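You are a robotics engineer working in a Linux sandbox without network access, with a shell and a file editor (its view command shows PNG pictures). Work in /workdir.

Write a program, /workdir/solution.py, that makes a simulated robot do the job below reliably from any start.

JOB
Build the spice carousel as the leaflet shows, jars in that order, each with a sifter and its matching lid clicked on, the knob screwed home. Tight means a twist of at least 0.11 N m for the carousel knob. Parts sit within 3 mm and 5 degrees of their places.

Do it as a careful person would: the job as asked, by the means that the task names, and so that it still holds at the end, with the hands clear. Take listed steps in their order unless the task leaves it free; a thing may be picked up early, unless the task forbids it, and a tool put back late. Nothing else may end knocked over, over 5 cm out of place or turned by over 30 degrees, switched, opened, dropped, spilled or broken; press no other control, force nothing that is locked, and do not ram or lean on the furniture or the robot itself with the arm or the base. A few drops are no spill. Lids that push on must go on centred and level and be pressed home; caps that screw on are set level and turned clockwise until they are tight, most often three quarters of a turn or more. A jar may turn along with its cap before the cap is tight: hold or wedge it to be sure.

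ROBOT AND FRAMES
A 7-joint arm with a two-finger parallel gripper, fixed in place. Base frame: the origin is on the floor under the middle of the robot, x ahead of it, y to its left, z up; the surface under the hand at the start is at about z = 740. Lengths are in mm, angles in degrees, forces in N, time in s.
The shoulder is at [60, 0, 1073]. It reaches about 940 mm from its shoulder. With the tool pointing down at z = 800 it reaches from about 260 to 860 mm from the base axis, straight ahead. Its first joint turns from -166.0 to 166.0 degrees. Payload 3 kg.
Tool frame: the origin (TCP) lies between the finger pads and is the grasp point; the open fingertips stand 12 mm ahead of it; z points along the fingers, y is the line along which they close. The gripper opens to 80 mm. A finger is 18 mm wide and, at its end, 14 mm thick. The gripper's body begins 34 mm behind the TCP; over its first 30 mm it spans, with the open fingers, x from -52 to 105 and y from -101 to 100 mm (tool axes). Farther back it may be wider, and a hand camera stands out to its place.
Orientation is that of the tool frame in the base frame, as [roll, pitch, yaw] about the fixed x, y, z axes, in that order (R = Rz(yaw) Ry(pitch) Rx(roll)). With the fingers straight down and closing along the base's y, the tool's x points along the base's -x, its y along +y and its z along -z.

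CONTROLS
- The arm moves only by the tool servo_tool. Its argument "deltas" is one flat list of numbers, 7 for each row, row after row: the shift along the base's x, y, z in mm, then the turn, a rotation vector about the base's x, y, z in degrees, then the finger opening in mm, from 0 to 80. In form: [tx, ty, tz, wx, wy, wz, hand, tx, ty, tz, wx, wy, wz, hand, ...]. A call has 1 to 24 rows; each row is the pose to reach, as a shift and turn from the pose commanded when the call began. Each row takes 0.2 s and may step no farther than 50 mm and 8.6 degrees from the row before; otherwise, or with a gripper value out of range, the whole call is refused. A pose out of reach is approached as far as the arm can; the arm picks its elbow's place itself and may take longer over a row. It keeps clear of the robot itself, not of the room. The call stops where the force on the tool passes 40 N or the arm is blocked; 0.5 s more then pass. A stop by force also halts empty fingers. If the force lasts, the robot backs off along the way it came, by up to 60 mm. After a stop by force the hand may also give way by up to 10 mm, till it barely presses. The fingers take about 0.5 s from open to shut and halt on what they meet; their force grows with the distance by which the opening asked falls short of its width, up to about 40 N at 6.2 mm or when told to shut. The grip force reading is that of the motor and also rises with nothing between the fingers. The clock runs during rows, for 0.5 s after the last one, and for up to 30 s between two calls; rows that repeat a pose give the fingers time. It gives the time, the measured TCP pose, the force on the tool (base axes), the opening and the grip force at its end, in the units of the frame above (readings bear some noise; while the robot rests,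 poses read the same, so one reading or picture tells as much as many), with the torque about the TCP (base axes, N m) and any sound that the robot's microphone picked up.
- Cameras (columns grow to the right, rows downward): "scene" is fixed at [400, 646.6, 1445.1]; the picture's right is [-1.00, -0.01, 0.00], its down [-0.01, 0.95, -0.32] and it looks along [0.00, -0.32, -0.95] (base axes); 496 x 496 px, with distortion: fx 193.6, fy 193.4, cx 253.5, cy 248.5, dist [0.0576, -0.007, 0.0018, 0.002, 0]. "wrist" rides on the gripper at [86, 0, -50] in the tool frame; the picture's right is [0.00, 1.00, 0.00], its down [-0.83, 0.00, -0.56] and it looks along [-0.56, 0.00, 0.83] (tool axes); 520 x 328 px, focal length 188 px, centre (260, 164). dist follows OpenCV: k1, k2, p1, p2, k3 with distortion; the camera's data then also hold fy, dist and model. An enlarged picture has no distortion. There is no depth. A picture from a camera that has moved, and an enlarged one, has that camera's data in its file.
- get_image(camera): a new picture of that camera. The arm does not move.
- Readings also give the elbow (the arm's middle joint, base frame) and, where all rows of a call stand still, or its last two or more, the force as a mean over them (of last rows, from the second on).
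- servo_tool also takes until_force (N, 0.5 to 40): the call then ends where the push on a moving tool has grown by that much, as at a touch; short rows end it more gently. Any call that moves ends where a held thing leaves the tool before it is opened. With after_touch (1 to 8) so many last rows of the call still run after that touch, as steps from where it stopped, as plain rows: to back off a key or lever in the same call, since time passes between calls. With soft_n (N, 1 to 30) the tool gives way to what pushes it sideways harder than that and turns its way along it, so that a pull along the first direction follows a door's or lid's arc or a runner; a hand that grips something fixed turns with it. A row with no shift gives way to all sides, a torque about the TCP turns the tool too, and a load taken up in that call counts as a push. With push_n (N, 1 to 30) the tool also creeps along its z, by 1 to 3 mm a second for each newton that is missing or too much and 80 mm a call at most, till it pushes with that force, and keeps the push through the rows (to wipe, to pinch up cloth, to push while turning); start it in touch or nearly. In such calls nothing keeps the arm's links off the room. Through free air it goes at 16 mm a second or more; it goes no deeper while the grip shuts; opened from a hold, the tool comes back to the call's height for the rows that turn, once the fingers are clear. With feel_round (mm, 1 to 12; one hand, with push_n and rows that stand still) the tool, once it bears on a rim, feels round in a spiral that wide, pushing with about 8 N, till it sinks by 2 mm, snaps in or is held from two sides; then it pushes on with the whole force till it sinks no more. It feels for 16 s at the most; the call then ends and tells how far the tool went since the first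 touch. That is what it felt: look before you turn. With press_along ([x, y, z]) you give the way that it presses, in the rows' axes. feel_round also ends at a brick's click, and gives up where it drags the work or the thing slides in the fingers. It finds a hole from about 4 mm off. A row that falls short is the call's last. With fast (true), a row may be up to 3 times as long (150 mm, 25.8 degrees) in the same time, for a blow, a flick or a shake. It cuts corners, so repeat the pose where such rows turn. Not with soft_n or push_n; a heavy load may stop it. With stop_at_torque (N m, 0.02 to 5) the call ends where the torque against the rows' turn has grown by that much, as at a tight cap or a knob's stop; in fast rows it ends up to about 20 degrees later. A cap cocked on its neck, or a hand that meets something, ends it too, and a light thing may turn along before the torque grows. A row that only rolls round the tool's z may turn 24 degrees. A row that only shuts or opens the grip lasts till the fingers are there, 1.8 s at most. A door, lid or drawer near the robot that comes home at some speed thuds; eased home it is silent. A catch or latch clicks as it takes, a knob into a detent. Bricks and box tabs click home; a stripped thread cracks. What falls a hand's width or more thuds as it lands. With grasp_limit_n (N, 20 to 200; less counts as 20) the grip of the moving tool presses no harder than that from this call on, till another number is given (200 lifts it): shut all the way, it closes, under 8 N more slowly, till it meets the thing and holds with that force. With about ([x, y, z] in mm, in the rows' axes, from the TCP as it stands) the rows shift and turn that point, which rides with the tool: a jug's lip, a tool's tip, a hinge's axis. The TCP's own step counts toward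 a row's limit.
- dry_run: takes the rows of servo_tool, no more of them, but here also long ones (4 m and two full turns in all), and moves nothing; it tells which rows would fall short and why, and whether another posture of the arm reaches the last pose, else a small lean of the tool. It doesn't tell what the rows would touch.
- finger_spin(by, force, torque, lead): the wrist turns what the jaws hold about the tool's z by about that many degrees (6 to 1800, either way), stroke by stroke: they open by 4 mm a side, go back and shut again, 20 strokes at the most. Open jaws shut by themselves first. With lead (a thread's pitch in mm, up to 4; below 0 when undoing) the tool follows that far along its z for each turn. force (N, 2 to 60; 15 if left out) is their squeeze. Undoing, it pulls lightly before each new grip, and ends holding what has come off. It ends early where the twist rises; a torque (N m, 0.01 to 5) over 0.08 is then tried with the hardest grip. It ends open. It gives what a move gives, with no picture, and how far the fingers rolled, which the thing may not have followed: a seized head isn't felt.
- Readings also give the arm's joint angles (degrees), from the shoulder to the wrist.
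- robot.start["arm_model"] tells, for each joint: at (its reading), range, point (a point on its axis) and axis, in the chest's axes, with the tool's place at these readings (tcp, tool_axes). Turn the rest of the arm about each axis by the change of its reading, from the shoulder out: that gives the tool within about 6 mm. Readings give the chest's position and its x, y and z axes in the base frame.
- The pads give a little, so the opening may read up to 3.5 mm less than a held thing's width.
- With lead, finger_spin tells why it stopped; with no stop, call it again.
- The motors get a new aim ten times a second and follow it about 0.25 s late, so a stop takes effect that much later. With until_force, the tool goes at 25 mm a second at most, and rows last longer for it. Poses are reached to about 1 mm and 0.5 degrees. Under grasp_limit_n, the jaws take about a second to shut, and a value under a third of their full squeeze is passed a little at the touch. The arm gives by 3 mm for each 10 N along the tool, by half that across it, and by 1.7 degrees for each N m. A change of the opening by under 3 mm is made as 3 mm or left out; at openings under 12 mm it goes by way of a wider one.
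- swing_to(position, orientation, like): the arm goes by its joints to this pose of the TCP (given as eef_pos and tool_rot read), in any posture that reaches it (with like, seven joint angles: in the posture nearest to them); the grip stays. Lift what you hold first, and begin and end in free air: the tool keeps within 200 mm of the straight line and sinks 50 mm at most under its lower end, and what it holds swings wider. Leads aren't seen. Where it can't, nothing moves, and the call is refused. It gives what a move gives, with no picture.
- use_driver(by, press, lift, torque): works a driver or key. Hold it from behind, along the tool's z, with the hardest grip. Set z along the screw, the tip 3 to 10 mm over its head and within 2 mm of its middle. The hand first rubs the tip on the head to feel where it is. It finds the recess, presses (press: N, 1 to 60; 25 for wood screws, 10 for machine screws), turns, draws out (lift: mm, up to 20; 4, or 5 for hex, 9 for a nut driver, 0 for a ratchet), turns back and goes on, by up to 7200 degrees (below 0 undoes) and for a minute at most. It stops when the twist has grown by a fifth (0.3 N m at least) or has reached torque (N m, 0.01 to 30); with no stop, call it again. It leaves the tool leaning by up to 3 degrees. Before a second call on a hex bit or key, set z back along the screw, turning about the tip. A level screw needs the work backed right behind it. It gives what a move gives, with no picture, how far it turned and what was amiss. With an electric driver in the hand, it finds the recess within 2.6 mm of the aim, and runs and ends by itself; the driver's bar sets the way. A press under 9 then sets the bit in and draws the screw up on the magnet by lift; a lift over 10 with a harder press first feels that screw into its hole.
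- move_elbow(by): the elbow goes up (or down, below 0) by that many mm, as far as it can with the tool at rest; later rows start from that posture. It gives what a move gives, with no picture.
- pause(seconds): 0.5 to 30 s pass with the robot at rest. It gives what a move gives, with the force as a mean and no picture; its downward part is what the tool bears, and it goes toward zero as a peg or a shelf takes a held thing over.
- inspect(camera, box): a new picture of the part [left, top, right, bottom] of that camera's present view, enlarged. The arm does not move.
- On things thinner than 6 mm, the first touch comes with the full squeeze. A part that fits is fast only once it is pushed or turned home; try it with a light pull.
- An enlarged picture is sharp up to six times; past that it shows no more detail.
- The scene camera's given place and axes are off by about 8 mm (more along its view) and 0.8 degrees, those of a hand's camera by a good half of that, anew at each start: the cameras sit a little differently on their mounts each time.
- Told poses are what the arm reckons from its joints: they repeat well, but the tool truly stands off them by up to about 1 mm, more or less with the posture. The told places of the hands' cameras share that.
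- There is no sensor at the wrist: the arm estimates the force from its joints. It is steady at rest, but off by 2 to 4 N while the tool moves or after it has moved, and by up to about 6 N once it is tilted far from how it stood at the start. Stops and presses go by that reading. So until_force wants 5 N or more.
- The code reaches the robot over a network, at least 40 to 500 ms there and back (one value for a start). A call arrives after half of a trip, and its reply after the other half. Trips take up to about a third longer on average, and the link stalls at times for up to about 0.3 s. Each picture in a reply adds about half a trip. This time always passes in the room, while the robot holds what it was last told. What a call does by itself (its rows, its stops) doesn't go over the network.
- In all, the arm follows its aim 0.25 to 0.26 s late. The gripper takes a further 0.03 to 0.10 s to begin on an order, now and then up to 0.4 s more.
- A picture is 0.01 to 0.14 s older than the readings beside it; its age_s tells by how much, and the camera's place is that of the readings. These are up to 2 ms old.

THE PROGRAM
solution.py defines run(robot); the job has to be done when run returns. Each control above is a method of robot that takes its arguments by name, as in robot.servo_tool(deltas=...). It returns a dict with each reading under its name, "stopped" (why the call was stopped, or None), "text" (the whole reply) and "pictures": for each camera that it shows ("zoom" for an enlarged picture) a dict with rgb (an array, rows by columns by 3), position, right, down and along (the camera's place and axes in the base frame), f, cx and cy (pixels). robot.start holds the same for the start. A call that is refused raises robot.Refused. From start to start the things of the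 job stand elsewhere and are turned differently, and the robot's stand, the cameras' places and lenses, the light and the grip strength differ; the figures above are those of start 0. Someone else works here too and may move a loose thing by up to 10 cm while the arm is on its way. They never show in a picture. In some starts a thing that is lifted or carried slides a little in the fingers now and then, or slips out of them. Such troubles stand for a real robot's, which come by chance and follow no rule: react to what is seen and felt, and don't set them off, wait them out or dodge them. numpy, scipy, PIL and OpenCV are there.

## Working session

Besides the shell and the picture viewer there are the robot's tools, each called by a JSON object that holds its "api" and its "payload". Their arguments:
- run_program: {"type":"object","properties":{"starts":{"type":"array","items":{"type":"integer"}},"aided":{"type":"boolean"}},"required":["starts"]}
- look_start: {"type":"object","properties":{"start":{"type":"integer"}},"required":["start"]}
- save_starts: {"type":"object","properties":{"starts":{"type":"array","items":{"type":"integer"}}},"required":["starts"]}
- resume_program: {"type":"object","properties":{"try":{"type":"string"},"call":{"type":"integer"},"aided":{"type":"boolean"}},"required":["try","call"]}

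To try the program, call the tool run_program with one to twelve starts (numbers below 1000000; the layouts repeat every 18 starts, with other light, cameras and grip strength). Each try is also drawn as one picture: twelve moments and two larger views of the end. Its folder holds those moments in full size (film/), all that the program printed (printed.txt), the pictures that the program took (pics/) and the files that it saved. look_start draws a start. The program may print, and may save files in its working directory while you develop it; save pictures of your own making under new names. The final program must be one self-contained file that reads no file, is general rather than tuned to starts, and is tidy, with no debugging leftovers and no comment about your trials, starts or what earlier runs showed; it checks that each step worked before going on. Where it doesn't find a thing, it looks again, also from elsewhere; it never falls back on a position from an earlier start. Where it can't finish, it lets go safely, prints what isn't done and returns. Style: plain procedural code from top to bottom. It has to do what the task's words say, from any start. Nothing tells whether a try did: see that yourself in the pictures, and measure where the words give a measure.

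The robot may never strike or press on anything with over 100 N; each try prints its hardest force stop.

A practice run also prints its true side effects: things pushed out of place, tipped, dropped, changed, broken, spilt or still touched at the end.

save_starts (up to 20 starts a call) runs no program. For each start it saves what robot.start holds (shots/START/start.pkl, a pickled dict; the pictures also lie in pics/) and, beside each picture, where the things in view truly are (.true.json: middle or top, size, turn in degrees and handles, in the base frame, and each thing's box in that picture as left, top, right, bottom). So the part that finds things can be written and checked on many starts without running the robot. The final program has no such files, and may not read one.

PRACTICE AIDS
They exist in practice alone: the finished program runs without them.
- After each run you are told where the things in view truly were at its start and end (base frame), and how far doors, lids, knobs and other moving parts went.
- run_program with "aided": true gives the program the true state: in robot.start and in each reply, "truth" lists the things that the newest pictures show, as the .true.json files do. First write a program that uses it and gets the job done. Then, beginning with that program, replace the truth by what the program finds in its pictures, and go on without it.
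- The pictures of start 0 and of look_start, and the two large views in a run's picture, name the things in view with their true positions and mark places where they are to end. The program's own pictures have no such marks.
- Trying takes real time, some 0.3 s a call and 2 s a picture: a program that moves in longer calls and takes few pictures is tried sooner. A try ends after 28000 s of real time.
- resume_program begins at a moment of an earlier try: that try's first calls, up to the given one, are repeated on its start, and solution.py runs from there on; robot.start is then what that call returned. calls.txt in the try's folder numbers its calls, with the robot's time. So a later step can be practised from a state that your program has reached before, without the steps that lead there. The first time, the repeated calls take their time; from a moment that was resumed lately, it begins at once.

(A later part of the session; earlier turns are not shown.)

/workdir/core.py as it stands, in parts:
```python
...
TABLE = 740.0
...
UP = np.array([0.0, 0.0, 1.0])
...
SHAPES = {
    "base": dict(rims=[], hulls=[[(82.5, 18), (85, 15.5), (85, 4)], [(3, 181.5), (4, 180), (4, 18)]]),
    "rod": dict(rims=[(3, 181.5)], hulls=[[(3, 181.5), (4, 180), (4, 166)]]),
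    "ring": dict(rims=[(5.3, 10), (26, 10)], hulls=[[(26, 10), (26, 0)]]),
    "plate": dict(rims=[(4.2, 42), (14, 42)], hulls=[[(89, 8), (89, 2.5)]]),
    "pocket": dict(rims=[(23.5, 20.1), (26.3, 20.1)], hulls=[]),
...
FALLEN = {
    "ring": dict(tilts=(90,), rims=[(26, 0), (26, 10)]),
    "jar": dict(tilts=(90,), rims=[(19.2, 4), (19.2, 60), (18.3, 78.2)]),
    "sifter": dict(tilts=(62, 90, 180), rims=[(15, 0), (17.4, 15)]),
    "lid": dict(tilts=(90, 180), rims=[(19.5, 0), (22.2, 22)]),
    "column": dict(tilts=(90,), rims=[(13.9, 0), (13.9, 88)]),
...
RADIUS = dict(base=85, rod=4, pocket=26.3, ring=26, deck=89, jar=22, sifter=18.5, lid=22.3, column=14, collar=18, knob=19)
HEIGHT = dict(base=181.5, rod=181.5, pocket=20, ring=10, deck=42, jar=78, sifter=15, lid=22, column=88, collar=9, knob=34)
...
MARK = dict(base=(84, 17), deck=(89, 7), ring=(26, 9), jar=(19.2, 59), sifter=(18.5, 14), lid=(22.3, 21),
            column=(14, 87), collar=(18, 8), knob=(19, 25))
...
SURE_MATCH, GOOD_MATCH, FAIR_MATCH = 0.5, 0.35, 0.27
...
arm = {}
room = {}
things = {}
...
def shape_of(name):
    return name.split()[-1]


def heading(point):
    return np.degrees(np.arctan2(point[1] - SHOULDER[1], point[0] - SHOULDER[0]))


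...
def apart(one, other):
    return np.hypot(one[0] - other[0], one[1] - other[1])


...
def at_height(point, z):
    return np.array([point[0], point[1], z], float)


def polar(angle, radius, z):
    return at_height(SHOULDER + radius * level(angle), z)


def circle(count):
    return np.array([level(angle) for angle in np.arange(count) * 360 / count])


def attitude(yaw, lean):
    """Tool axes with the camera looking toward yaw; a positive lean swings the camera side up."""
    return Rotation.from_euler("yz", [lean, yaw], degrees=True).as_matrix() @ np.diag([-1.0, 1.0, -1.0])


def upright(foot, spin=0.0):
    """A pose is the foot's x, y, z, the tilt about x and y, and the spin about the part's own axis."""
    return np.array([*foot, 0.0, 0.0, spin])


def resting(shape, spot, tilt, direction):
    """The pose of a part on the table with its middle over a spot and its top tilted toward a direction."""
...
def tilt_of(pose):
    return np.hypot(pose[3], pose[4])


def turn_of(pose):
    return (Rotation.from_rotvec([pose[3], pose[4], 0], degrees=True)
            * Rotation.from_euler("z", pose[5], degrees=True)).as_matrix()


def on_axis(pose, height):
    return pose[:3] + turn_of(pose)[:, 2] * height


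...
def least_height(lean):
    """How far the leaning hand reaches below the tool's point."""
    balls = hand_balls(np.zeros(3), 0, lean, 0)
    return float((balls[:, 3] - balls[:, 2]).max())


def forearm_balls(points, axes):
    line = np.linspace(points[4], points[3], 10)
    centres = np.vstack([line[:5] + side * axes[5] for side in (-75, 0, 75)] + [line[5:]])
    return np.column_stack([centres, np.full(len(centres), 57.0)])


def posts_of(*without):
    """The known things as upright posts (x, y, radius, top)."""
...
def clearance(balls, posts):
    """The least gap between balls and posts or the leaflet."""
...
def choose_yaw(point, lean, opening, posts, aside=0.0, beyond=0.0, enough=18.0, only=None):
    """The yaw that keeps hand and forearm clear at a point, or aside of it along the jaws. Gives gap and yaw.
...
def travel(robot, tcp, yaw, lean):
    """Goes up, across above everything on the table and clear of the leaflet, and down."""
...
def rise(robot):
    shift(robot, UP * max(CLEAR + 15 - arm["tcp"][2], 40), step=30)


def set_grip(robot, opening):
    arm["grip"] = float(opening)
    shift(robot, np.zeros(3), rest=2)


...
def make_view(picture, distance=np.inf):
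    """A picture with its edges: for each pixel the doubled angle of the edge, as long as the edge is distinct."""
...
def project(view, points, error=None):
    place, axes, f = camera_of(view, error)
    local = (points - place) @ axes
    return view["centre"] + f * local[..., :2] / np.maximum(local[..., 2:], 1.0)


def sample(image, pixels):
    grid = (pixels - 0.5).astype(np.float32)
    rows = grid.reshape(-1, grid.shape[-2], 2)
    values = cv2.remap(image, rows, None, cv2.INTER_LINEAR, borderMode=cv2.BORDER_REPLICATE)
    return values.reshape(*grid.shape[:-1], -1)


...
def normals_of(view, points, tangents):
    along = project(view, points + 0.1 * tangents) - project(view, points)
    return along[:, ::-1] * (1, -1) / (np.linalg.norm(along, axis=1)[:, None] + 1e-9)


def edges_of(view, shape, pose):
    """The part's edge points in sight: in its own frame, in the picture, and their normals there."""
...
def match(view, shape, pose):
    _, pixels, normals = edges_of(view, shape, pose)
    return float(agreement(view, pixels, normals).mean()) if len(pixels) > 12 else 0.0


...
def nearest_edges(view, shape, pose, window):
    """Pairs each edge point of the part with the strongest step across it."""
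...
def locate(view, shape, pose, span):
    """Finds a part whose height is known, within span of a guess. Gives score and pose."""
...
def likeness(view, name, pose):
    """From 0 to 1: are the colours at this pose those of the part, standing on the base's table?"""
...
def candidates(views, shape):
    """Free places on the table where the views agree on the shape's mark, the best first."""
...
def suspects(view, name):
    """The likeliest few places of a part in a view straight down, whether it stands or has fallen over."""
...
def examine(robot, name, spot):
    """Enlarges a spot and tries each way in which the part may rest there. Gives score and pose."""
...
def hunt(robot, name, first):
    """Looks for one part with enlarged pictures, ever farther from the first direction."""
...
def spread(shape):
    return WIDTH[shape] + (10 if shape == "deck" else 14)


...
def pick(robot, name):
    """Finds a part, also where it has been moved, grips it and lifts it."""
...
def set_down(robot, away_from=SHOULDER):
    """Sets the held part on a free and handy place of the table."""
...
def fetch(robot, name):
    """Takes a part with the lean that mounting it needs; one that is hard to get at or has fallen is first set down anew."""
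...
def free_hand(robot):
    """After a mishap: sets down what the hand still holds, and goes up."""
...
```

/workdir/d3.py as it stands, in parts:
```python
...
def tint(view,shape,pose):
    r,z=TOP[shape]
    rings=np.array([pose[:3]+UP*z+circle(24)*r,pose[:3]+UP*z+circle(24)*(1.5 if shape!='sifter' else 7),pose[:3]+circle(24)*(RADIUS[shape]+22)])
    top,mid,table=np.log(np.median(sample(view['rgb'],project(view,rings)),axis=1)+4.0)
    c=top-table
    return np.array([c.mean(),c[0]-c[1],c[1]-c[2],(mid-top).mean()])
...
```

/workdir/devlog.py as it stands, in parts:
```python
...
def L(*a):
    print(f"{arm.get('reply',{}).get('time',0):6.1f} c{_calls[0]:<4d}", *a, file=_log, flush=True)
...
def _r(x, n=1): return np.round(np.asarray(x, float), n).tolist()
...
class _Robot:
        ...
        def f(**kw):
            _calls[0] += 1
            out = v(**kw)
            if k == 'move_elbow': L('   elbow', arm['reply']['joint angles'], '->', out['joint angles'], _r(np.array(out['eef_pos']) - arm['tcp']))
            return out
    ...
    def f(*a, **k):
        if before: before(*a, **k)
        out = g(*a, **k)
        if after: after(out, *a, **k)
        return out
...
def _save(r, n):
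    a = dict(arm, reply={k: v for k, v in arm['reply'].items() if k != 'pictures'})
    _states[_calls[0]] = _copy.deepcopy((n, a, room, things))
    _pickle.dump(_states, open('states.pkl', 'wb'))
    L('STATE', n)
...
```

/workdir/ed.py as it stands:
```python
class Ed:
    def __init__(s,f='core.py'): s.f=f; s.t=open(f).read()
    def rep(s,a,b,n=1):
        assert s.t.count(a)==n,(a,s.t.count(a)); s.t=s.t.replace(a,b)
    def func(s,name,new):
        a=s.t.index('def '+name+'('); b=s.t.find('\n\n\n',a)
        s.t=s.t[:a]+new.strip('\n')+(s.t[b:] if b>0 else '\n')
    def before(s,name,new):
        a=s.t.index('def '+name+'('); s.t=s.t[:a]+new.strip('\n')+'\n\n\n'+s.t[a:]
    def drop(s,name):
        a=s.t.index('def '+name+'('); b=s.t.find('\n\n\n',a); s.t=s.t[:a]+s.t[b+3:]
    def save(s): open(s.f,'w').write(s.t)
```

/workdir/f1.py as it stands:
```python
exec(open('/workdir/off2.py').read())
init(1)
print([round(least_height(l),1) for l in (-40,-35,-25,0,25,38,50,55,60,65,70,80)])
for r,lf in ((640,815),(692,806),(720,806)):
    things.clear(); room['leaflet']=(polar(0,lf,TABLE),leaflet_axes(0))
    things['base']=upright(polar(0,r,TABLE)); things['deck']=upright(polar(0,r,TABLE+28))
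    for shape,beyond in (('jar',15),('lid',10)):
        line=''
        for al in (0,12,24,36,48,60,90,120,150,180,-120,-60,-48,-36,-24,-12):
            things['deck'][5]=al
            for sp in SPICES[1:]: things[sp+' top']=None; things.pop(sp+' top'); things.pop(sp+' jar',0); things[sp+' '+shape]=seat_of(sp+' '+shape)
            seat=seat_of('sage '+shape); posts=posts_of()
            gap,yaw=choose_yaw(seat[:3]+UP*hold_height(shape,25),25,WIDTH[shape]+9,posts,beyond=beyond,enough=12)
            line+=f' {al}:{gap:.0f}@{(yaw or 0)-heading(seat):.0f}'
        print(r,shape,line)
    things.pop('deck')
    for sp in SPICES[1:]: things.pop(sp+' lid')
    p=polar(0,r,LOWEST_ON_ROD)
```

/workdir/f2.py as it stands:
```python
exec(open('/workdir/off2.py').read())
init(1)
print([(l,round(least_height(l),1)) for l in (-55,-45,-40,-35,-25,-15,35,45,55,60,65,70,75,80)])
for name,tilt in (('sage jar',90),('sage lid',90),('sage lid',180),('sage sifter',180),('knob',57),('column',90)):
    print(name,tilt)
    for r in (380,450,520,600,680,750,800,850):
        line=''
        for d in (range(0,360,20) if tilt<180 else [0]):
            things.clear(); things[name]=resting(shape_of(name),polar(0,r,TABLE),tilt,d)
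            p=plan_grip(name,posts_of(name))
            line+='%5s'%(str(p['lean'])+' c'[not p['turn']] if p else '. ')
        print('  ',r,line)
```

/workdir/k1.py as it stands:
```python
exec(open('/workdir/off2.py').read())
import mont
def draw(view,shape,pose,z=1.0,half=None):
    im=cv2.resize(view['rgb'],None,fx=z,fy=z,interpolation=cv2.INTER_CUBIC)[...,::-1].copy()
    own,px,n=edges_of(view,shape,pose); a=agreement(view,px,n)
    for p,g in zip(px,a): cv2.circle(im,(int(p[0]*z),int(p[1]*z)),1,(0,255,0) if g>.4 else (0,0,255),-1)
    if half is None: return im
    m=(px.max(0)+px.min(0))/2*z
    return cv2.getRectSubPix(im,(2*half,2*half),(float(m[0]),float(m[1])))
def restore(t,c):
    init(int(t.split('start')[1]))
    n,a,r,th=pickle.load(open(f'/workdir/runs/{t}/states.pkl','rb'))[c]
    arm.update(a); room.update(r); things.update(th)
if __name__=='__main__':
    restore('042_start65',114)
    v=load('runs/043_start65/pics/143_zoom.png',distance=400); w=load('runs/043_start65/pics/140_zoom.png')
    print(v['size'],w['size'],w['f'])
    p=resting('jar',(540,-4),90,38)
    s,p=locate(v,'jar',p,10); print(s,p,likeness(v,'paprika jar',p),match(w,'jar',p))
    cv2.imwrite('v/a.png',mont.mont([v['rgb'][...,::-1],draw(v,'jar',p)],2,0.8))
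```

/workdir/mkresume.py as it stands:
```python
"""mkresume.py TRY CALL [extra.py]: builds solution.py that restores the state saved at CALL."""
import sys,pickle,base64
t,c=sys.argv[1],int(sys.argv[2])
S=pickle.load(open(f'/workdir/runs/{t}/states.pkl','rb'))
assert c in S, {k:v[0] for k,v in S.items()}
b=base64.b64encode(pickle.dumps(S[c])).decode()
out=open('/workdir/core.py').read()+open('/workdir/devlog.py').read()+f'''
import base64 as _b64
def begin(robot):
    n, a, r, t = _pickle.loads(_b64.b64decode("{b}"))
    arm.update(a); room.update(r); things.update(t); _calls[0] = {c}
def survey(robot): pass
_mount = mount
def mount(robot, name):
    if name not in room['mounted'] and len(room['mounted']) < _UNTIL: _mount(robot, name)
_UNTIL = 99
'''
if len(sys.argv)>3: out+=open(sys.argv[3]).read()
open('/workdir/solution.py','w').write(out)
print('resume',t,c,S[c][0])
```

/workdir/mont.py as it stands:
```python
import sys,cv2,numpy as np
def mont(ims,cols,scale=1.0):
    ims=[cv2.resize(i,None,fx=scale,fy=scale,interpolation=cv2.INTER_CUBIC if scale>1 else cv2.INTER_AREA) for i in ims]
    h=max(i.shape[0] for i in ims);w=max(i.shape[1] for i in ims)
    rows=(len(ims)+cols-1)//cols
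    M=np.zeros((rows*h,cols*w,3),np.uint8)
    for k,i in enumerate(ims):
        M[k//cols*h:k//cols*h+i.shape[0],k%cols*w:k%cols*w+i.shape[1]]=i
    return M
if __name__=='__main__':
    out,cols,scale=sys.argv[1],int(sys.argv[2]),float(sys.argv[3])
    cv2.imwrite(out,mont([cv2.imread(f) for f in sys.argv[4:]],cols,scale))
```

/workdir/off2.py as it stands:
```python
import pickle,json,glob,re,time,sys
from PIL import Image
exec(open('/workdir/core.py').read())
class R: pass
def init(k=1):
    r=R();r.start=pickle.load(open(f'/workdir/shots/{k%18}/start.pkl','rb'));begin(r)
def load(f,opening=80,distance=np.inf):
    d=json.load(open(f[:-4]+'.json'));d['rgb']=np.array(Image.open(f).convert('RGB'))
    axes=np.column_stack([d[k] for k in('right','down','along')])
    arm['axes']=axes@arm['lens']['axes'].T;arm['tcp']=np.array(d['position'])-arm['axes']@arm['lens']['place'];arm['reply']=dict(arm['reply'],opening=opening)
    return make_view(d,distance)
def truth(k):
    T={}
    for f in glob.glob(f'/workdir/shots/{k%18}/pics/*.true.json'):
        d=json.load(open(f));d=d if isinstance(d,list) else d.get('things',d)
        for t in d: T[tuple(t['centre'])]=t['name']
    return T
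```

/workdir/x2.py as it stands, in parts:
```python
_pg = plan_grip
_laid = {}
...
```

```bash
cd /workdir && cat > e4.py <<'EOF'
from ed import Ed
e=Ed()
e.rep('''    goal, moving = attitude(yaw, lean), [0, 1, 3, 4, 5, 6]
''','''    goal = attitude(yaw, lean)
''')
e.rep('''        jacobian = np.hstack([np.cross(axes, place - points), 300 * axes])[moving].T
        change = np.degrees(np.linalg.solve(jacobian.T @ jacobian + 30 * np.eye(6), jacobian.T @ miss))
        angles[moving] += change''','''        jacobian = np.hstack([np.cross(axes, place - points), 300 * axes]).T
        change = np.degrees(np.linalg.solve(jacobian.T @ jacobian + 30 * np.eye(7), jacobian.T @ miss))
        angles += change''')
e.rep('''and angles[3] > 33
''','''and angles[3] > 33 and abs(angles[4]) < 115
''')
e.rep('''            loss = max(0.0, gap - clearance(forearm_balls(*links), posts))
''','''            loss = max(0.0, gap - clearance(forearm_balls(*links), posts) / 3)
''')
e.rep('''    The arm must also reach high above that place, and high above a place that far beyond it.
''','''    The arm must also reach high above that place, and high above a place that far beyond it. The
    forearm's gap counts for less, since the arm picks its elbow's place itself.
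''')
e.save()
EOF
python3 e4.py; OMP_NUM_THREADS=1 python3 f2.py | sed -n 2,10p; OMP_NUM_THREADS=1 python3 f1.py | cut -c1-200 | tail -7
cat > k5.py <<'EOF'
exec(open('/workdir/k1.py').read().split("if __name__")[0])
def rebuild(w,dist):
    arm['tcp'],arm['axes']=w['tcp'],w['tool']; arm['reply']=dict(arm['reply'],opening=w['opening'])
    return make_view(dict(rgb=w['rgb'],right=w['axes'][:,0],down=w['axes'][:,1],along=w['axes'][:,2],position=w['place'],f=w['f'],cx=w['centre'][0],cy=w['centre'][1]),dist)
def cases(t):
    S=pickle.load(open(f'runs/{t}/states.pkl','rb')); restore(t,max(S))
    for name,p,w,z in pickle.load(open(f'runs/{t}/laid.pkl','rb')):
        yield name,p,rebuild(w,np.inf),rebuild(z,np.linalg.norm(z['place']-p[:3]))
if __name__=='__main__':
    ims=[]
    for k,(name,p,w,z) in enumerate(cases(sys.argv[1])):
        if k%2 and 'lid' not in name: continue
        s,q=locate(z,shape_of(name),p,12); print(name,'%.2f wide %.2f like %.2f'%(s,match(w,shape_of(name),q),likeness(z,name,q)),np.round(q-p,1)[:5].tolist())
        ims.append(draw(z,shape_of(name),q,1 if name[-3:] in('jar','umn') else 1.2,125))
    cv2.imwrite('v/a.png',mont.mont(ims,6,1))
EOF
OMP_NUM_THREADS=1 python3 k5.py 045_start55
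```

```text
sage jar 90
   380   55   55   55   55   55   55   55  -15  -15  -15  -15  -15   55   55   55   55   55   55 
   450   55   55   55   55   55   55   55  -25  -15  -15  -15  -25   55   55   55   55   55   55 
   520   55   55   55   55   55   55   55   55  -25  -25  -25  -35   55   55   55   55   55   55 
   600  -35  -35   55   55   55   55   55   55  -35  -25  -35  -35   55   55   55   55   55  -35 
   680  -15  -25   25c  45   55   55   55   55  -35  -35  -35  -35   55   55   55  -35  -25  -25 
   750   25c -25c -25c  25c  35   55   55   55   55  -35  -35  -35   55   55  -35  -15   25c  25c
   800   25c -25c -25c  25c  25c -35   55   55   55  -35  -35  -35   55  -35   25c  25c  25c  25c
   850   25c -25c -25c   .    .    .   55   55   55   55  -35  -35   55    .    .    .   25c  25c
[24.0, 15.0, 14.7, 12.0, 14.7, 15.0, 14.6, 14.3, 18.6, 24.8, 30.9, 42.4]
640 jar  0:5@82 12:5@45 24:5@52 36:5@68 48:5@15 60:5@22 90:5@52 120:5@82 150:5@112 180:5@150 -120:5@-82 -60:5@-22 -48:5@-15 -36:5@-68 -24:5@-52 -12:5@-45
640 lid  0:11@75 12:9@82 24:11@-52 36:10@105 48:11@-30 60:9@-15 90:9@8 120:10@188 150:10@75 180:11@105 -120:10@172 -60:9@15 -48:11@30 -36:10@-105 -24:11@52 -12:9@-82
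692 jar  0:5@82 12:4@90 24:4@105 36:5@68 48:5@75 60:5@90 90:5@52 120:5@82 150:5@112 180:5@150 -120:5@-82 -60:5@-90 -48:5@-75 -36:5@-68 -24:4@-105 -12:4@-90
692 lid  0:11@75 12:9@82 24:11@98 36:9@105 48:11@120 60:9@128 90:10@158 120:9@45 150:10@75 180:11@105 -120:10@172 -60:6@-52 -48:5@-82 -36:9@-105 -24:11@-98 -12:9@-82
720 jar  0:-6@90 12:-0@98 24:4@105 36:4@112 48:4@128 60:5@90 90:5@120 120:5@82 150:5@112 180:5@150 -120:5@-82 -60:5@-90 -48:3@-82 -36:1@-82 -24:4@-105 -12:-0@-98
720 lid  0:-2@90 12:8@90 24:11@98 36:9@105 48:11@120 60:9@128 90:10@158 120:9@45 150:10@75 180:11@105 -120:9@-45 -60:5@-90 -48:5@-82 -36:9@-105 -24:11@-98 -12:8@-90
garlic jar 0.60 wide 0.45 like 0.99 [1.0, 1.5, 0.0, -0.5, 0.4]
sage jar 0.58 wide 0.40 like 0.91 [1.1, -0.5, 0.0, -0.4, 0.3]
turmeric jar 0.63 wide 0.49 like 0.13 [0.6, 2.5, 0.0, 0.2, -0.2]
column 0.80 wide 0.62 like 0.87 [-0.9, -4.1, 0.0, -0.3, 1.0]
knob 0.68 wide 0.51 like 0.97 [2.3, 0.4, 0.0, -0.6, 3.2]
garlic lid 0.98 wide 0.90 like 0.84 [2.3, 0.2, 0.0, -0.3, -0.2]
garlic lid 0.95 wide 0.91 like 1.00 [1.5, 0.1, 0.0, -0.5, -0.0]
pepper lid 0.66 wide 0.54 like 1.00 [-0.2, 5.2, 0.0, -0.4, -1.4]
pepper lid 0.73 wide 0.74 like 1.00 [-1.0, 4.8, 0.0, -1.5, 1.9]
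sage lid 0.82 wide 0.71 like 0.98 [-0.0, 1.0, 0.0, 0.1, -0.1]
sage lid 0.89 wide 0.81 like 0.98 [0.3, 1.0, 0.0, 0.2, 0.2]
paprika lid 0.91 wide 0.78 like 1.00 [1.2, -0.0, 0.0, -0.2, -0.3]
paprika lid 0.92 wide 0.84 like 1.00 [1.2, -0.2, 0.0, 0.2, -0.3]
turmeric lid 0.57 wide 0.75 like 1.00 [-15.9, -9.8, 0.0, 0.2, 2.5]
turmeric lid 0.90 wide 0.84 like 0.88 [-17.6, -10.7, 0.0, 0.5, -0.4]
sage sifter 0.78 wide 0.75 like 1.00 [5.3, -2.6, 0.0, -4.4, 4.3]
garlic sifter 0.59 wide 0.62 like 1.00 [-2.1, -4.8, 0.0, -1.3, 4.0]
turmeric sifter 0.82 wide 0.74 like 1.00 [0.8, 4.6, 0.0, -2.0, 4.8]
```

View /workdir/v/a.png

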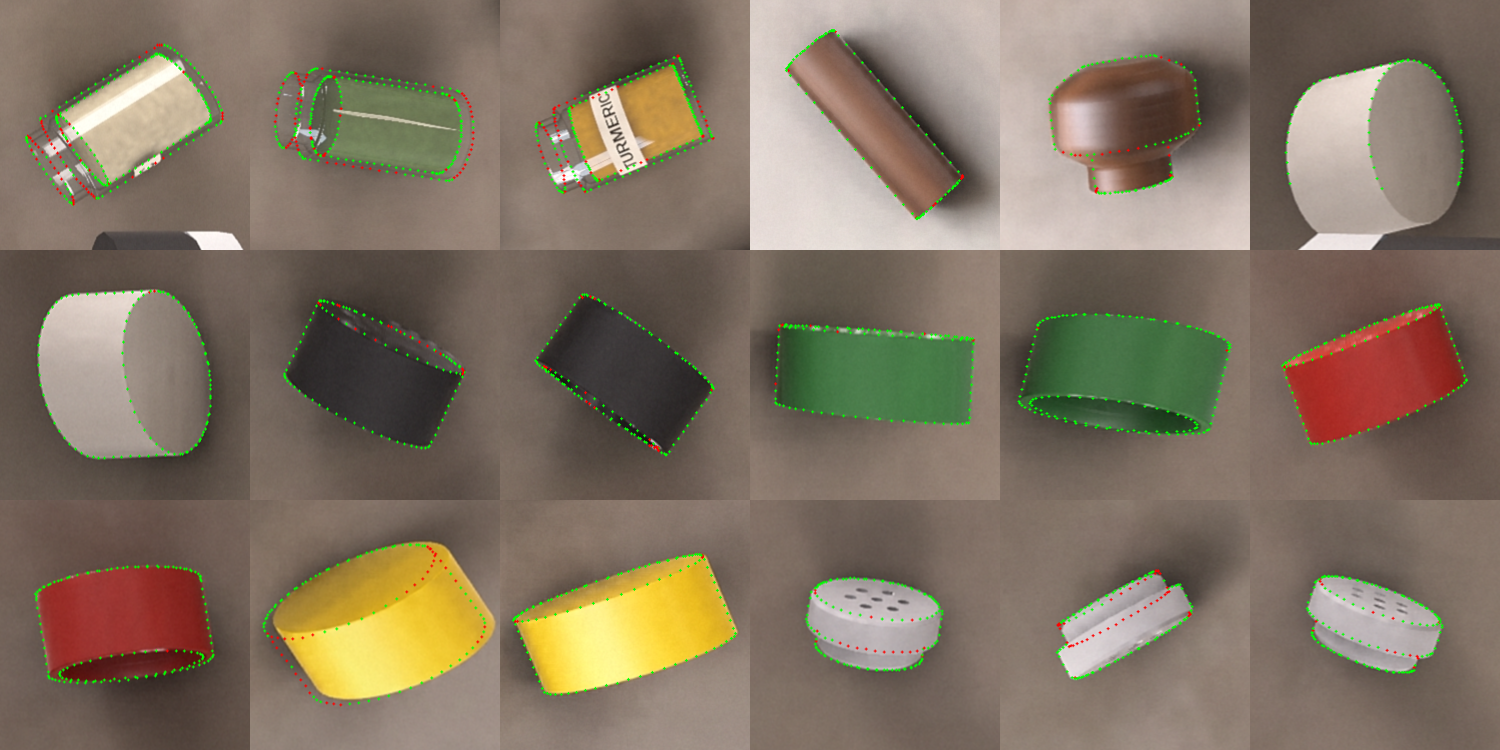

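```bash
cd /workdir && cat > e5.py <<'EOF'
from ed import Ed
e=Ed()
e.func('tone','''
def tone(view, points):
    """The usual colour at these points, in logs: brightness, red to green, green to blue."""
    red, green, blue = np.log(np.median(sample(view["rgb"], project(view, points)), axis=0) + 4.0)
    return np.array([(red + green + blue) / 3, red - green, green - blue])
''')
e.rep('''    centre = on_axis(pose, HEIGHT[shape] / 2 if tilt_of(pose) else MARK[shape][1])
    top, middle = (tone(view, centre, radius) for radius in (9, 2.5))
    table = tone(view, at_height(centre, TABLE), RADIUS[shape] + 22)
    if tilt_of(pose):
        tint[[0, 3]] = np.nan
''','''    top, middle = (tone(view, pose[:3] + UP * MARK[shape][1] + radius * circle(24)) for radius in (9, 2.5))
    table = tone(view, at_height(pose, TABLE) + (RADIUS[shape] + 22) * circle(24))
    if tilt_of(pose):
        top = tone(view, np.linspace(on_axis(pose, 6), on_axis(pose, MARK[shape][1] - 3), 12).repeat(2, 0) + 5 * circle(24))
        tint[[0, 3]] = np.nan
''')
e.rep('''apart(view["place"], base)), base, 125)''','''apart(view["place"], base)), base + 125 * circle(24))''')
e.save()
EOF
python3 e5.py; cat > k6.py <<'EOF'
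exec(open('/workdir/k5.py').read().split("if __name__=='__main__':\n    ims")[0])
k0=int(sys.argv[2])
for k,(name,p,w,z) in enumerate(cases(sys.argv[1])):
    if k%2!=k0: continue
    shape=shape_of(name); keep=things.pop(name); t=time.time()
    sp=suspects(w,name); t1=time.time()
    mid=on_axis(p,HEIGHT[shape]/2)
    look=lambda *a:z
    near=min(sp,key=lambda s:apart(s,mid)) if sp else mid
    s,q=examine(None,name,near)
    print(k,name,'suspects',[round(apart(x,mid)) for x in sp],'score %.2f tilt %.0f'%(s,tilt_of(q)),'axis off %.0f'%np.degrees(np.arccos(np.clip(turn_of(p)[:,2]@turn_of(q)[:,2],-1,1))),'t %.1f %.1f'%(t1-t,time.time()-t1),flush=True)
    things[name]=keep
EOF
export OMP_NUM_THREADS=1; python3 k6.py 045_start55 0 > o1.txt & python3 k6.py 045_start55 1 > o2.txt; wait; sort -n o1.txt o2.txt
```

```text
0 garlic jar suspects [14, 14, 18] score 0.60 tilt 90 axis off 1 t 21.2 1.6
1 garlic jar suspects [4, 14, 43] score 0.57 tilt 90 axis off 0 t 20.2 1.8
2 sage jar suspects [12, 6] score 0.52 tilt 90 axis off 0 t 19.2 1.8
3 sage jar suspects [4] score 0.41 tilt 90 axis off 0 t 19.2 1.8
4 turmeric jar suspects [26, 4, 22] score 0.53 tilt 90 axis off 0 t 18.7 1.7
5 turmeric jar suspects [23, 21, 6] score 0.44 tilt 91 axis off 1 t 18.7 1.7
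6 column suspects [2, 21, 76] score 0.64 tilt 91 axis off 1 t 9.4 0.9
7 column suspects [3, 25, 219] score 0.70 tilt 89 axis off 179 t 9.3 0.9
8 knob suspects [7, 12, 441] score 0.63 tilt 93 axis off 4 t 18.5 1.8
9 knob suspects [16, 6] score 0.63 tilt 85 axis off 5 t 18.4 1.9
10 garlic lid suspects [3, 368, 131] score 0.98 tilt 90 axis off 0 t 10.0 0.8
11 garlic lid suspects [1, 375] score 0.95 tilt 90 axis off 0 t 9.8 1.0
12 pepper lid suspects [6, 10, 161] score 0.65 tilt 92 axis off 178 t 9.8 0.8
13 pepper lid suspects [4, 18, 281] score 0.73 tilt 88 axis off 2 t 9.6 0.9
14 sage lid suspects [2] score 0.81 tilt 90 axis off 180 t 8.1 1.0
15 sage lid suspects [2] score 0.89 tilt 90 axis off 0 t 7.7 0.8
16 paprika lid suspects [2, 17] score 0.88 tilt 90 axis off 179 t 10.0 1.0
17 paprika lid suspects [0, 15] score 0.92 tilt 90 axis off 0 t 10.1 1.0
18 turmeric lid suspects [21] score 0.94 tilt 90 axis off 1 t 10.1 1.0
19 turmeric lid suspects [21, 10] score 0.63 tilt 90 axis off 180 t 10.1 1.0
20 sage sifter suspects [7, 266] score 0.75 tilt 84 axis off 6 t 21.7 1.9
21 sage sifter suspects [7, 236, 263] score 0.70 tilt 87 axis off 3 t 20.8 1.9
22 garlic sifter suspects [375, 205, 109] score 0.00 tilt 0 axis off 90 t 21.1 0.4
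23 garlic sifter suspects [375, 4, 90] score 0.81 tilt 83 axis off 7 t 21.1 1.7
24 turmeric sifter suspects [5, 283, 302] score 0.80 tilt 85 axis off 5 t 22.0 1.9
25 turmeric sifter suspects [4, 243, 332] score 0.63 tilt 86 axis off 4 t 20.9 2.1
```

```bash
cd /workdir && cat > e6.py <<'EOF'
from ed import Ed
e=Ed()
e.rep('''"jar": dict(tilts=(90,), rims''','''"jar": dict(tilts=(90, 180), rims''')
e.rep('''for hull in SHAPES[shape]["hulls"] for r, z in hull)
''','''for r, z in np.vstack([*SHAPES[shape]["hulls"], FALLEN[shape]["rims"]]))
''')
e.before('turn_of','''
def direction_of(pose):
    return np.degrees(np.arctan2(-pose[3], pose[4]))
''')
e.rep('''    tilt, direction, options = tilt_of(pose), np.degrees(np.arctan2(-pose[3], pose[4])), []
''','''    tilt, direction, options = tilt_of(pose), direction_of(pose), []
''')
e.func('find_again','''
def look_into_lid(robot, name):
    """Tells the ends of a lid that lies on its side apart, by a look along its axis."""
    middle = on_axis(things[name], HEIGHT["lid"] / 2)
    for lean, turn in [(lean, turn) for lean in (0, -20) for turn in (0, 180)]:
        gap, yaw = choose_yaw(middle + UP * 110, lean, 80, posts_of(name), only=direction_of(things[name]) + turn)
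        if gap > 5:
            travel(robot, middle + UP * 110, yaw, lean)
            score, pose = examine(robot, name, middle)
            if score > GOOD_MATCH:
                things[name] = pose
                return


def find_again(robot, name):
    """Finds a part that has been moved or has fallen."""
    hunt(robot, name, heading(things[name]))
    if shape_of(name) == "lid" and 0 < tilt_of(things[name]) < 150:
        look_into_lid(robot, name)
''')
e.func('is_free','''
def is_free(pose, shape, names):
    """Is the pose clear of the known things, apart from those named?"""
    if tilt_of(pose):
        return clearance(np.array([[*on_axis(pose, HEIGHT[shape] / 2), 10]]), posts_of(*names)) > 0
    return clearance(np.array([[*pose[:3], RADIUS[shape]]]), posts_of(*names)) > -8
''')
e.rep('''    """Free places on the table where''','''    """Places on the table where''')
e.rep('''    poses = [upright(at_height(point, TABLE)) for point in grid[peaks][np.argsort(-scores[peaks])]]
    return [pose for pose in poses if is_free(pose, shape)]
''','''    return [upright(at_height(point, TABLE)) for point in grid[peaks][np.argsort(-scores[peaks])]]
''')
e.rep('''        for guess in candidates(views, shape)[:4 if RADIUS[shape] > 50 else 45]:
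''','''        guesses = [guess for guess in candidates(views, shape) if is_free(guess, shape, names)]
        for guess in guesses[:4 if RADIUS[shape] > 50 else 45]:
''')
e.rep('''for score, pose in fits if is_free(pose, shape)]''','''for score, pose in fits if is_free(pose, shape, [name])]''')
e.rep('''* is_free(pose, shape), pose''','''* is_free(pose, shape, [name]), pose''')
e.rep('''is_free(pose, shape_of(name))''','''is_free(pose, shape_of(name), [])''',2)
e.save()
EOF
python3 e6.py
cat x2.py > x3.py; cat >> x3.py <<'EOF'
def topple(robot, name, flip=False):
    global plan_grip
    shape = shape_of(name)
    def fake(n, posts):
        if n != name: return _pg(n, posts)
        off = UP * (39 if shape == 'jar' else 16.3)
        gap, yaw = choose_yaw(things[n][:3] + off, 55, spread(shape), posts)
        if gap > 2: return dict(yaw=yaw, lean=55, opening=spread(shape), offset=off, turn=0, tilt=0)
    if not fake(name, posts_of(name)):
        L('SKIP', name); return
    plan_grip = fake
    pick(robot, name)
    plan_grip = _pg
    posts = posts_of(name)
    spots = [polar(heading(things['base']) + t, r, TABLE) for t in range(-50, 51, 3) for r in range(480, 741, 20)]
    spots = [s for s in spots if cv2.pointPolygonTest(room["table"], (s[0], s[1]), False) > 0]
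    for spot in sorted(spots, key=lambda s: -min(90, clearance(np.array([[*s, 0]]), posts))):
        gap, yaw = choose_yaw(spot + UP * 75, -62, 70, posts)
        if gap > 5: break
    travel(robot, spot + UP * 75, yaw, -62)
    set_grip(robot, 70); arm['load'] = None; rise(robot)
    things[name] = upright(spot)
    try: find_again(robot, name)
    except Trouble: things[name] = upright(spot)
    _laid[name] = things[name].copy()
    L('LAID', name, _r(things[name]))
_TODO=[('garlic lid',0),('pepper lid',0),('sage sifter',0),('knob',0),('turmeric lid',0),('garlic sifter',0),('sage lid',0),('pepper sifter',0)]
EOF
python3 mkresume.py 042_start59 $(grep -m1 "STATE ring" runs/042_start59/log.txt | sed 's/.* c\([0-9]*\) .*/\1/') x3.py
```

```text
resume 042_start59 45 ring
```

{"api": "resume_program", "payload": {"try": "042_start59", "call": 45}}

```text
start 59: the program ran to its end; ended at 356 s after 117 calls; force stops 1, the hardest at 40 N; side effects: none; picture: runs/046_start59/film.png
truly, at the start (base frame, mm): carousel base middle [622.0, 28.0, 831.0], turned -81.0 degrees; glide ring middle [506.0, 367.0, 745.0], turned 150.0 degrees; carousel deck middle [657.0, 283.0, 761.0], turned 94.0 degrees; carousel column middle [477.0, -11.0, 784.0], turned 3.0 degrees; brass carousel collar middle [807.0, 152.0, 744.0], turned 67.0 degrees; sage spice jar middle [562.0, -176.0, 779.0], turned 154.0 degrees; spice sifter middle [653.0, -109.0, 747.0], turned -72.0 degrees; paprika spice jar middle [694.0, -428.0, 779.0], turned -95.0 degrees; spice sifter middle [777.0, 62.0, 747.0], turned 87.0 degrees; turmeric spice jar middle [788.0, -88.0, 779.0], turned 30.0 degrees; spice sifter middle [378.0, -299.0, 747.0], turned -172.0 degrees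; garlic spice jar middle [492.0, -484.0, 779.0], turned 175.0 degrees; spice sifter middle [490.0, -121.0, 747.0], turned 51.0 degrees; pepper spice jar middle [715.0, -268.0, 779.0], turned -128.0 degrees; spice sifter middle [689.0, -173.0, 747.0], turned -67.0 degrees; carousel knob middle [638.0, 453.0, 757.0], turned 89.0 degrees
truly, at the end (base frame, mm): 
The carousel is built.
```

```bash
cd /workdir && grep -E "LAID|SKIP|FAILED|TROUBLE|SHORT|!|examine|END" runs/046_start59/log.txt | cut -c1-130 | head -50; cat > k7.py <<'EOF'
exec(open('/workdir/k5.py').read().split("if __name__=='__main__':\n    ims")[0])
ims=[]
for k,(name,p,w,z) in enumerate(cases(sys.argv[1])):
    if k%2: continue
    c=project(z,on_axis(p,HEIGHT[shape_of(name)]/2)[None])[0]
    ims.append(cv2.getRectSubPix(z['rgb'][...,::-1].copy(),(200,200),(float(c[0]),float(c[1])))); ims.append(draw(z,shape_of(name),p,1,100))
cv2.imwrite('v/a.png',mont.mont(ims,6,1.15))
EOF
OMP_NUM_THREADS=1 python3 k7.py 046_start59
```

```text
  76.8 c45   SKIP garlic lid
 105.0 c61      examine pepper lid score 0.77 [462.0, -313.0, 762.0, 0.0, 180.0] tilt 180
 105.0 c62      examine pepper lid score 0.22 [475.0, -360.0, 762.0, -87.0, 17.0] tilt 89
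 105.0 c63      examine pepper lid score 0.29 [536.0, -362.0, 762.0, 21.0, 90.0] tilt 93
 105.0 c63   LAID pepper lid [462.1, -312.7, 762.0, 0.0, 180.0, 0.0]
 105.0 c63   SKIP sage sifter
 149.5 c79      examine knob score 0.77 [488.0, 153.0, 749.0, -18.0, 56.0] tilt 59
 149.5 c80      examine knob score 0.14 [599.0, -103.0, 759.0, 15.0, 87.0] tilt 89
 149.5 c80   LAID knob [488.0, 153.2, 748.5, -17.6, 55.9, 0.0]
 200.3 c96      examine turmeric lid score 0.54 [510.0, 238.0, 762.0, 0.0, 180.0] tilt 180
 200.3 c96   LAID turmeric lid [509.8, 238.4, 762.0, 0.0, 180.0, 0.0]
 238.2 c111     examine garlic sifter score 0.87 [563.0, -303.0, 755.0, 0.0, 180.0] tilt 180
 238.2 c112     examine garlic sifter score 0.39 [467.0, -522.0, 753.0, -56.0, 29.0] tilt 63
 238.2 c113     examine garlic sifter score 0.12 [534.0, -588.0, 753.0, 58.0, -1.0] tilt 58
 238.2 c113  LAID garlic sifter [562.7, -303.1, 755.0, 0.0, 180.0, 0.0]
 238.2 c113  SKIP sage lid
 276.2 c119     ! [376.5, -300.2, 756.6] F [0.6, -1.3, 0.8] open 51.0 ['stopped in row 7: the force on the tool passed its limit a
 293.1 c128     examine pepper sifter score 0.83 [776.0, 40.0, 755.0, 0.0, 180.0] tilt 180
 293.1 c129     examine pepper sifter score 0.41 [855.0, 102.0, 753.0, 0.0, 64.0] tilt 64
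 293.1 c130     examine pepper sifter score 0.37 [719.0, 20.0, 758.0, -8.0, -91.0] tilt 92
 293.1 c130  LAID pepper sifter [776.0, 39.8, 755.0, 0.0, 180.0, 0.0]
 355.9 c162  END 0 {'base': [615.6, 32.3]}
```

View /workdir/v/a.png

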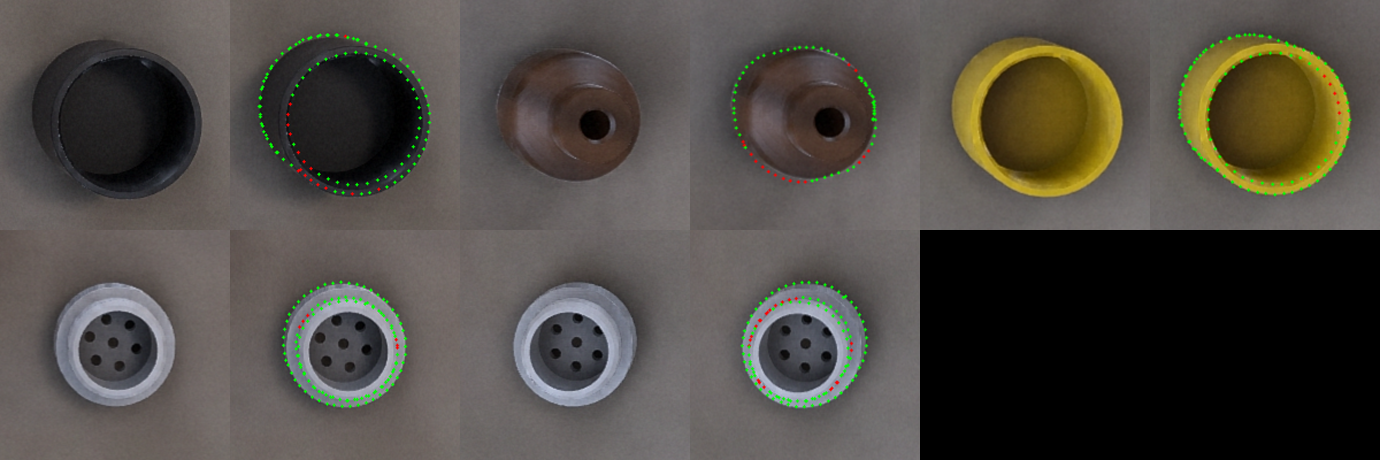

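```bash
cd /workdir && cat > k8.py <<'EOF'
exec(open('/workdir/k5.py').read().split("if __name__=='__main__':\n    ims")[0])
ims=[]
def radial(z,q,zz,rs):
    out=[]
    for r in rs:
        ring=circle(60); T=turn_of(q); P=(r*ring+UP*zz)@T.T+q[:3]
        n=normals_of(z,P,np.cross(UP,ring)@T.T); px=project(z,P)
        out.append(np.linalg.norm(sample(z['smooth'],px+n*.7)-sample(z['smooth'],px-n*.7),axis=1).mean())
    out=np.array(out); pk=[(round(rs[i],1),round(out[i],2)) for i in range(1,len(rs)-1) if out[i]>out[i-1] and out[i]>out[i+1] and out[i]>.25*out.max()]
    return pk
for k,(name,p,w,z) in enumerate(cases('046_start59')):
    sh=shape_of(name)
    if sh=='knob':
        mid=on_axis(p,17)
        fits=[locate(z,sh,resting(sh,mid,t,d),8) for t in (120,135,150,165,180) for d in (range(0,360,30) if t<180 else [0])]
        fits.sort(key=lambda f:-f[0]); print([(round(s,2),round(tilt_of(q)),round(direction_of(q))) for s,q in fits[:6]],[round(s,2) for s,q in fits if tilt_of(q)==180])
        q=fits[0][1]; ims+=[draw(z,sh,q,2,150),draw(z,sh,[q for s,q in fits if tilt_of(q)==180][0],2,150)]
    else: q=locate(z,sh,p,5)[1]
    print(name,radial(z,q,0,np.arange(2,24,.2)))
cv2.imwrite('v/a.png',mont.mont(ims,4,1))
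EOF
OMP_NUM_THREADS=1 python3 k8.py
```

```text
pepper lid [(np.float64(17.8), np.float32(0.57)), (np.float64(20.2), np.float32(1.53)), (np.float64(22.4), np.float32(0.94))]
pepper lid [(np.float64(17.8), np.float32(0.53)), (np.float64(20.2), np.float32(2.07)), (np.float64(22.4), np.float32(0.88))]
[(0.53, 180, 0), (0.49, 165, 180), (0.45, 165, -30), (0.43, 165, -60), (0.43, 165, -120), (0.42, 165, -150)] [0.53]
knob [(np.float64(4.2), np.float32(3.16))]
[(0.6, 180, 0), (0.54, 165, -150), (0.51, 165, -120), (0.48, 165, 180), (0.42, 165, -90), (0.41, 165, 90)] [0.6]
knob [(np.float64(4.2), np.float32(2.13))]
turmeric lid [(np.float64(19.4), np.float32(1.59)), (np.float64(22.4), np.float32(1.79))]
turmeric lid [(np.float64(19.4), np.float32(1.7)), (np.float64(22.4), np.float32(1.84))]
garlic sifter [(np.float64(4.0), np.float32(0.86)), (np.float64(11.8), np.float32(3.26)), (np.float64(17.2), np.float32(0.87))]
garlic sifter [(np.float64(11.8), np.float32(3.13)), (np.float64(17.6), np.float32(1.15))]
pepper sifter [(np.float64(11.8), np.float32(3.64)), (np.float64(16.4), np.float32(0.98))]
pepper sifter [(np.float64(11.8), np.float32(3.38))]
```

View /workdir/v/a.png

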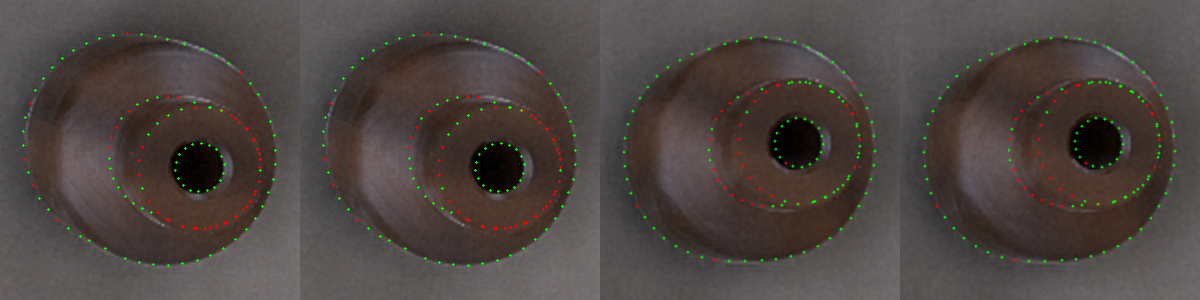

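```bash
cd /workdir && cat > e7.py <<'EOF'
from ed import Ed
e=Ed()
e.rep("rims=[(15, 0), (17.4, 15)]","rims=[(11.8, 0), (17.4, 15), (1.6, 15)]")
e.rep("rims=[(19.5, 0), (22.2, 22)]","rims=[(19.7, 0), (22.2, 22)]")
e.rep("rims=[(4, 0), (10, 0)]","rims=[(4.2, 0)] * 2")
e.rep('''key=lambda fit: (fit[0] - GOOD_MATCH) * len(edges_of(view, shape, fit[1])[0]))''','''key=lambda fit: (nearest_edges(view, shape, fit[1], 2)[3] - 0.15).sum())''')
e.rep('''        tcp[2] = max(tcp[2], TABLE + least_height(lean) + 2)
''','''        tcp[2] = max(tcp[2], TABLE + least_height(lean) + 3)
''')
e.rep('''step=4, until_force=9)''','''step=2 if tilt_of(close) else 4, until_force=9)''')
e.save()
EOF
python3 e7.py; cat > k9.py <<'EOF'
exec(open('/workdir/k5.py').read().split("if __name__=='__main__':\n    ims")[0])
for k,(name,p,w,z) in enumerate(cases(sys.argv[1])):
    shape=shape_of(name)
    if sys.argv[1][:3]=='046': p=resting(shape,on_axis(p,HEIGHT[shape]/2),180,0)
    mid=on_axis(p,HEIGHT[shape]/2)
    if name=='turmeric lid' and sys.argv[1][:3]=='045': mid=mid+(-17,-10,0)
    look=lambda *a:z
    s,q=examine(None,name,mid+(3,-4,0))
    ev=lambda q:(nearest_edges(z,shape,q,2)[3]-.15).sum()
    rev=locate(z,shape,resting(shape,on_axis(q,HEIGHT[shape]/2),180-round(tilt_of(q)/90)*90,direction_of(q)+180),12)[1]
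    up=locate(z,shape,upright(at_height(mid,TABLE)),14)[1]
    print(name,'score %.2f tilt %.0f'%(s,tilt_of(q)),'off %.0f'%np.degrees(np.arccos(np.clip(turn_of(p)[:,2]@turn_of(q)[:,2],-1,1))),'ev %.0f rev %.0f up %.0f'%(ev(q),ev(rev),ev(up)),flush=True)
EOF
export OMP_NUM_THREADS=1; python3 k9.py 045_start55 > o1.txt & python3 k9.py 046_start59 > o2.txt; wait; cat o1.txt o2.txt
```

```text
garlic jar score 0.60 tilt 90 off 0 ev 108 rev 87 up 4
garlic jar score 0.57 tilt 90 off 0 ev 100 rev 46 up 15
sage jar score 0.47 tilt 90 off 1 ev 85 rev 58 up 14
sage jar score 0.41 tilt 90 off 0 ev 69 rev 43 up -8
turmeric jar score 0.53 tilt 90 off 0 ev 106 rev 45 up 7
turmeric jar score 0.44 tilt 91 off 1 ev 82 rev 20 up 21
column score 0.54 tilt 92 off 4 ev 48 rev 65 up -15
column score 0.70 tilt 89 off 179 ev 67 rev 66 up 16
knob score 0.67 tilt 92 off 4 ev 44 rev 21 up 8
knob score 0.59 tilt 86 off 4 ev 60 rev 8 up 11
garlic lid score 0.98 tilt 90 off 0 ev 57 rev 42 up 14
garlic lid score 0.95 tilt 90 off 0 ev 84 rev 67 up 15
pepper lid score 0.65 tilt 92 off 178 ev 55 rev 45 up 5
pepper lid score 0.72 tilt 88 off 2 ev 75 rev 66 up 3
sage lid score 0.81 tilt 90 off 180 ev 73 rev 57 up 5
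sage lid score 0.89 tilt 90 off 0 ev 82 rev 67 up 4
paprika lid score 0.88 tilt 90 off 180 ev 88 rev 75 up -3
paprika lid score 0.92 tilt 90 off 0 ev 83 rev 68 up 1
turmeric lid score 0.94 tilt 90 off 1 ev 82 rev 67 up 7
turmeric lid score 0.63 tilt 90 off 180 ev 91 rev 81 up 3
sage sifter score 0.74 tilt 85 off 6 ev 62 rev 38 up 11
sage sifter score 0.75 tilt 87 off 3 ev 71 rev 53 up 0
garlic sifter score 0.64 tilt 89 off 3 ev 60 rev 39 up -2
garlic sifter score 0.77 tilt 84 off 6 ev 63 rev 33 up 7
turmeric sifter score 0.80 tilt 85 off 5 ev 70 rev 46 up 5
turmeric sifter score 0.85 tilt 85 off 5 ev 73 rev 32 up -2
pepper lid score 0.86 tilt 180 off 0 ev 75 rev 61 up 61
pepper lid score 0.84 tilt 180 off 0 ev 67 rev 64 up 64
knob score 0.61 tilt 180 off 0 ev 51 rev 16 up 16
knob score 0.62 tilt 180 off 0 ev 48 rev 17 up 16
turmeric lid score 0.56 tilt 180 off 0 ev 73 rev 69 up 69
turmeric lid score 0.67 tilt 180 off 0 ev 76 rev 69 up 69
garlic sifter score 0.89 tilt 180 off 0 ev 74 rev 33 up 33
garlic sifter score 0.89 tilt 180 off 0 ev 78 rev 35 up 36
pepper sifter score 0.85 tilt 180 off 0 ev 67 rev 29 up 30
pepper sifter score 0.87 tilt 180 off 0 ev 70 rev 27 up 34
```

```bash
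cd /workdir && python3 - <<'EOF'
from ed import Ed
e=Ed()
e.rep("rims=[(19.7, 0), (22.2, 22)]","rims=[(19.7, 0), (22.2, 0), (22.2, 22)]")
e.save()
EOF
OMP_NUM_THREADS=1 python3 k9.py 046_start59 | grep lid
cat > x4.py <<'EOF'

def mount(robot, name):
    if name != 'ring': return
    for n in _TODO:
        _save(robot, 'fix ' + n)
        try:
            find_again(robot, n)
            if tilt_of(things[n]):
                fetch(robot, n)
                set_down(robot)
            L('FIXED', n)
        except Trouble as t:
            L('FAILED', n, t); free_hand(robot)
    _save(robot, 'fixed')
EOF
(cat x4.py; echo "_TODO=['pepper lid','garlic sifter','knob','turmeric lid','pepper sifter','sage lid','garlic lid','sage sifter','collar','ring','garlic jar','column']") > x4a.py; python3 mkresume.py 046_start59 162 x4a.py
```

```text
pepper lid score 0.83 tilt 180 off 0 ev 100 rev 61 up 61
pepper lid score 0.85 tilt 180 off 0 ev 91 rev 64 up 64
turmeric lid score 0.54 tilt 180 off 0 ev 103 rev 69 up 69
turmeric lid score 0.65 tilt 180 off 0 ev 104 rev 69 up 69Traceback (most recent call last):
  File "/workdir/mkresume.py", line 5, in <module>
    assert c in S, {k:v[0] for k,v in S.items()}
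           ^^^^^^
AssertionError: {45: 'laid', 63: 'laid', 80: 'laid', 96: 'laid', 113: 'laid', 130: 'laid', 161: 'laid'}
```

{"api": "resume_program", "payload": {"try": "046_start59", "call": 162}}

```text
start 59: the program ran to its end; ended at 364 s after 6 calls; force stops 0; side effects: none; picture: runs/047_start59/film.png
truly, at the start (base frame, mm): carousel base middle [622.0, 28.0, 831.0], turned -81.0 degrees; glide ring middle [506.0, 367.0, 745.0], turned 150.0 degrees; carousel deck middle [657.0, 283.0, 761.0], turned 94.0 degrees; carousel column middle [477.0, -11.0, 784.0], turned 3.0 degrees; brass carousel collar middle [807.0, 152.0, 744.0], turned 67.0 degrees; sage spice jar middle [562.0, -176.0, 779.0], turned 154.0 degrees; spice sifter middle [653.0, -109.0, 747.0], turned -72.0 degrees; paprika spice jar middle [694.0, -428.0, 779.0], turned -95.0 degrees; spice sifter middle [777.0, 62.0, 747.0], turned 87.0 degrees; turmeric spice jar middle [788.0, -88.0, 779.0], turned 30.0 degrees; spice sifter middle [378.0, -299.0, 747.0], turned -172.0 degrees; garlic spice jar middle [492.0, -484.0, 779.0], turned 175.0 degrees; spice sifter middle [490.0, -121.0, 747.0], turned 51.0 degrees; pepper spice jar middle [715.0, -268.0, 779.0], turned -128.0 degrees; spice sifter middle [689.0, -173.0, 747.0], turned -67.0 degrees; carousel knob middle [638.0, 453.0, 757.0], turned 89.0 degrees
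truly, at the end (base frame, mm): 
Stopped: row 1 steps farther than a row can; nothing moved. Not done: ring, deck, sage jar, paprika jar, turmeric jar, garlic jar, pepper jar, sage sifter, paprika sifter, turmeric sifter, garlic sifter, pepper sifter, sage lid, paprika lid, turmeric lid, garlic lid, pepper lid, column, collar, knob.
```

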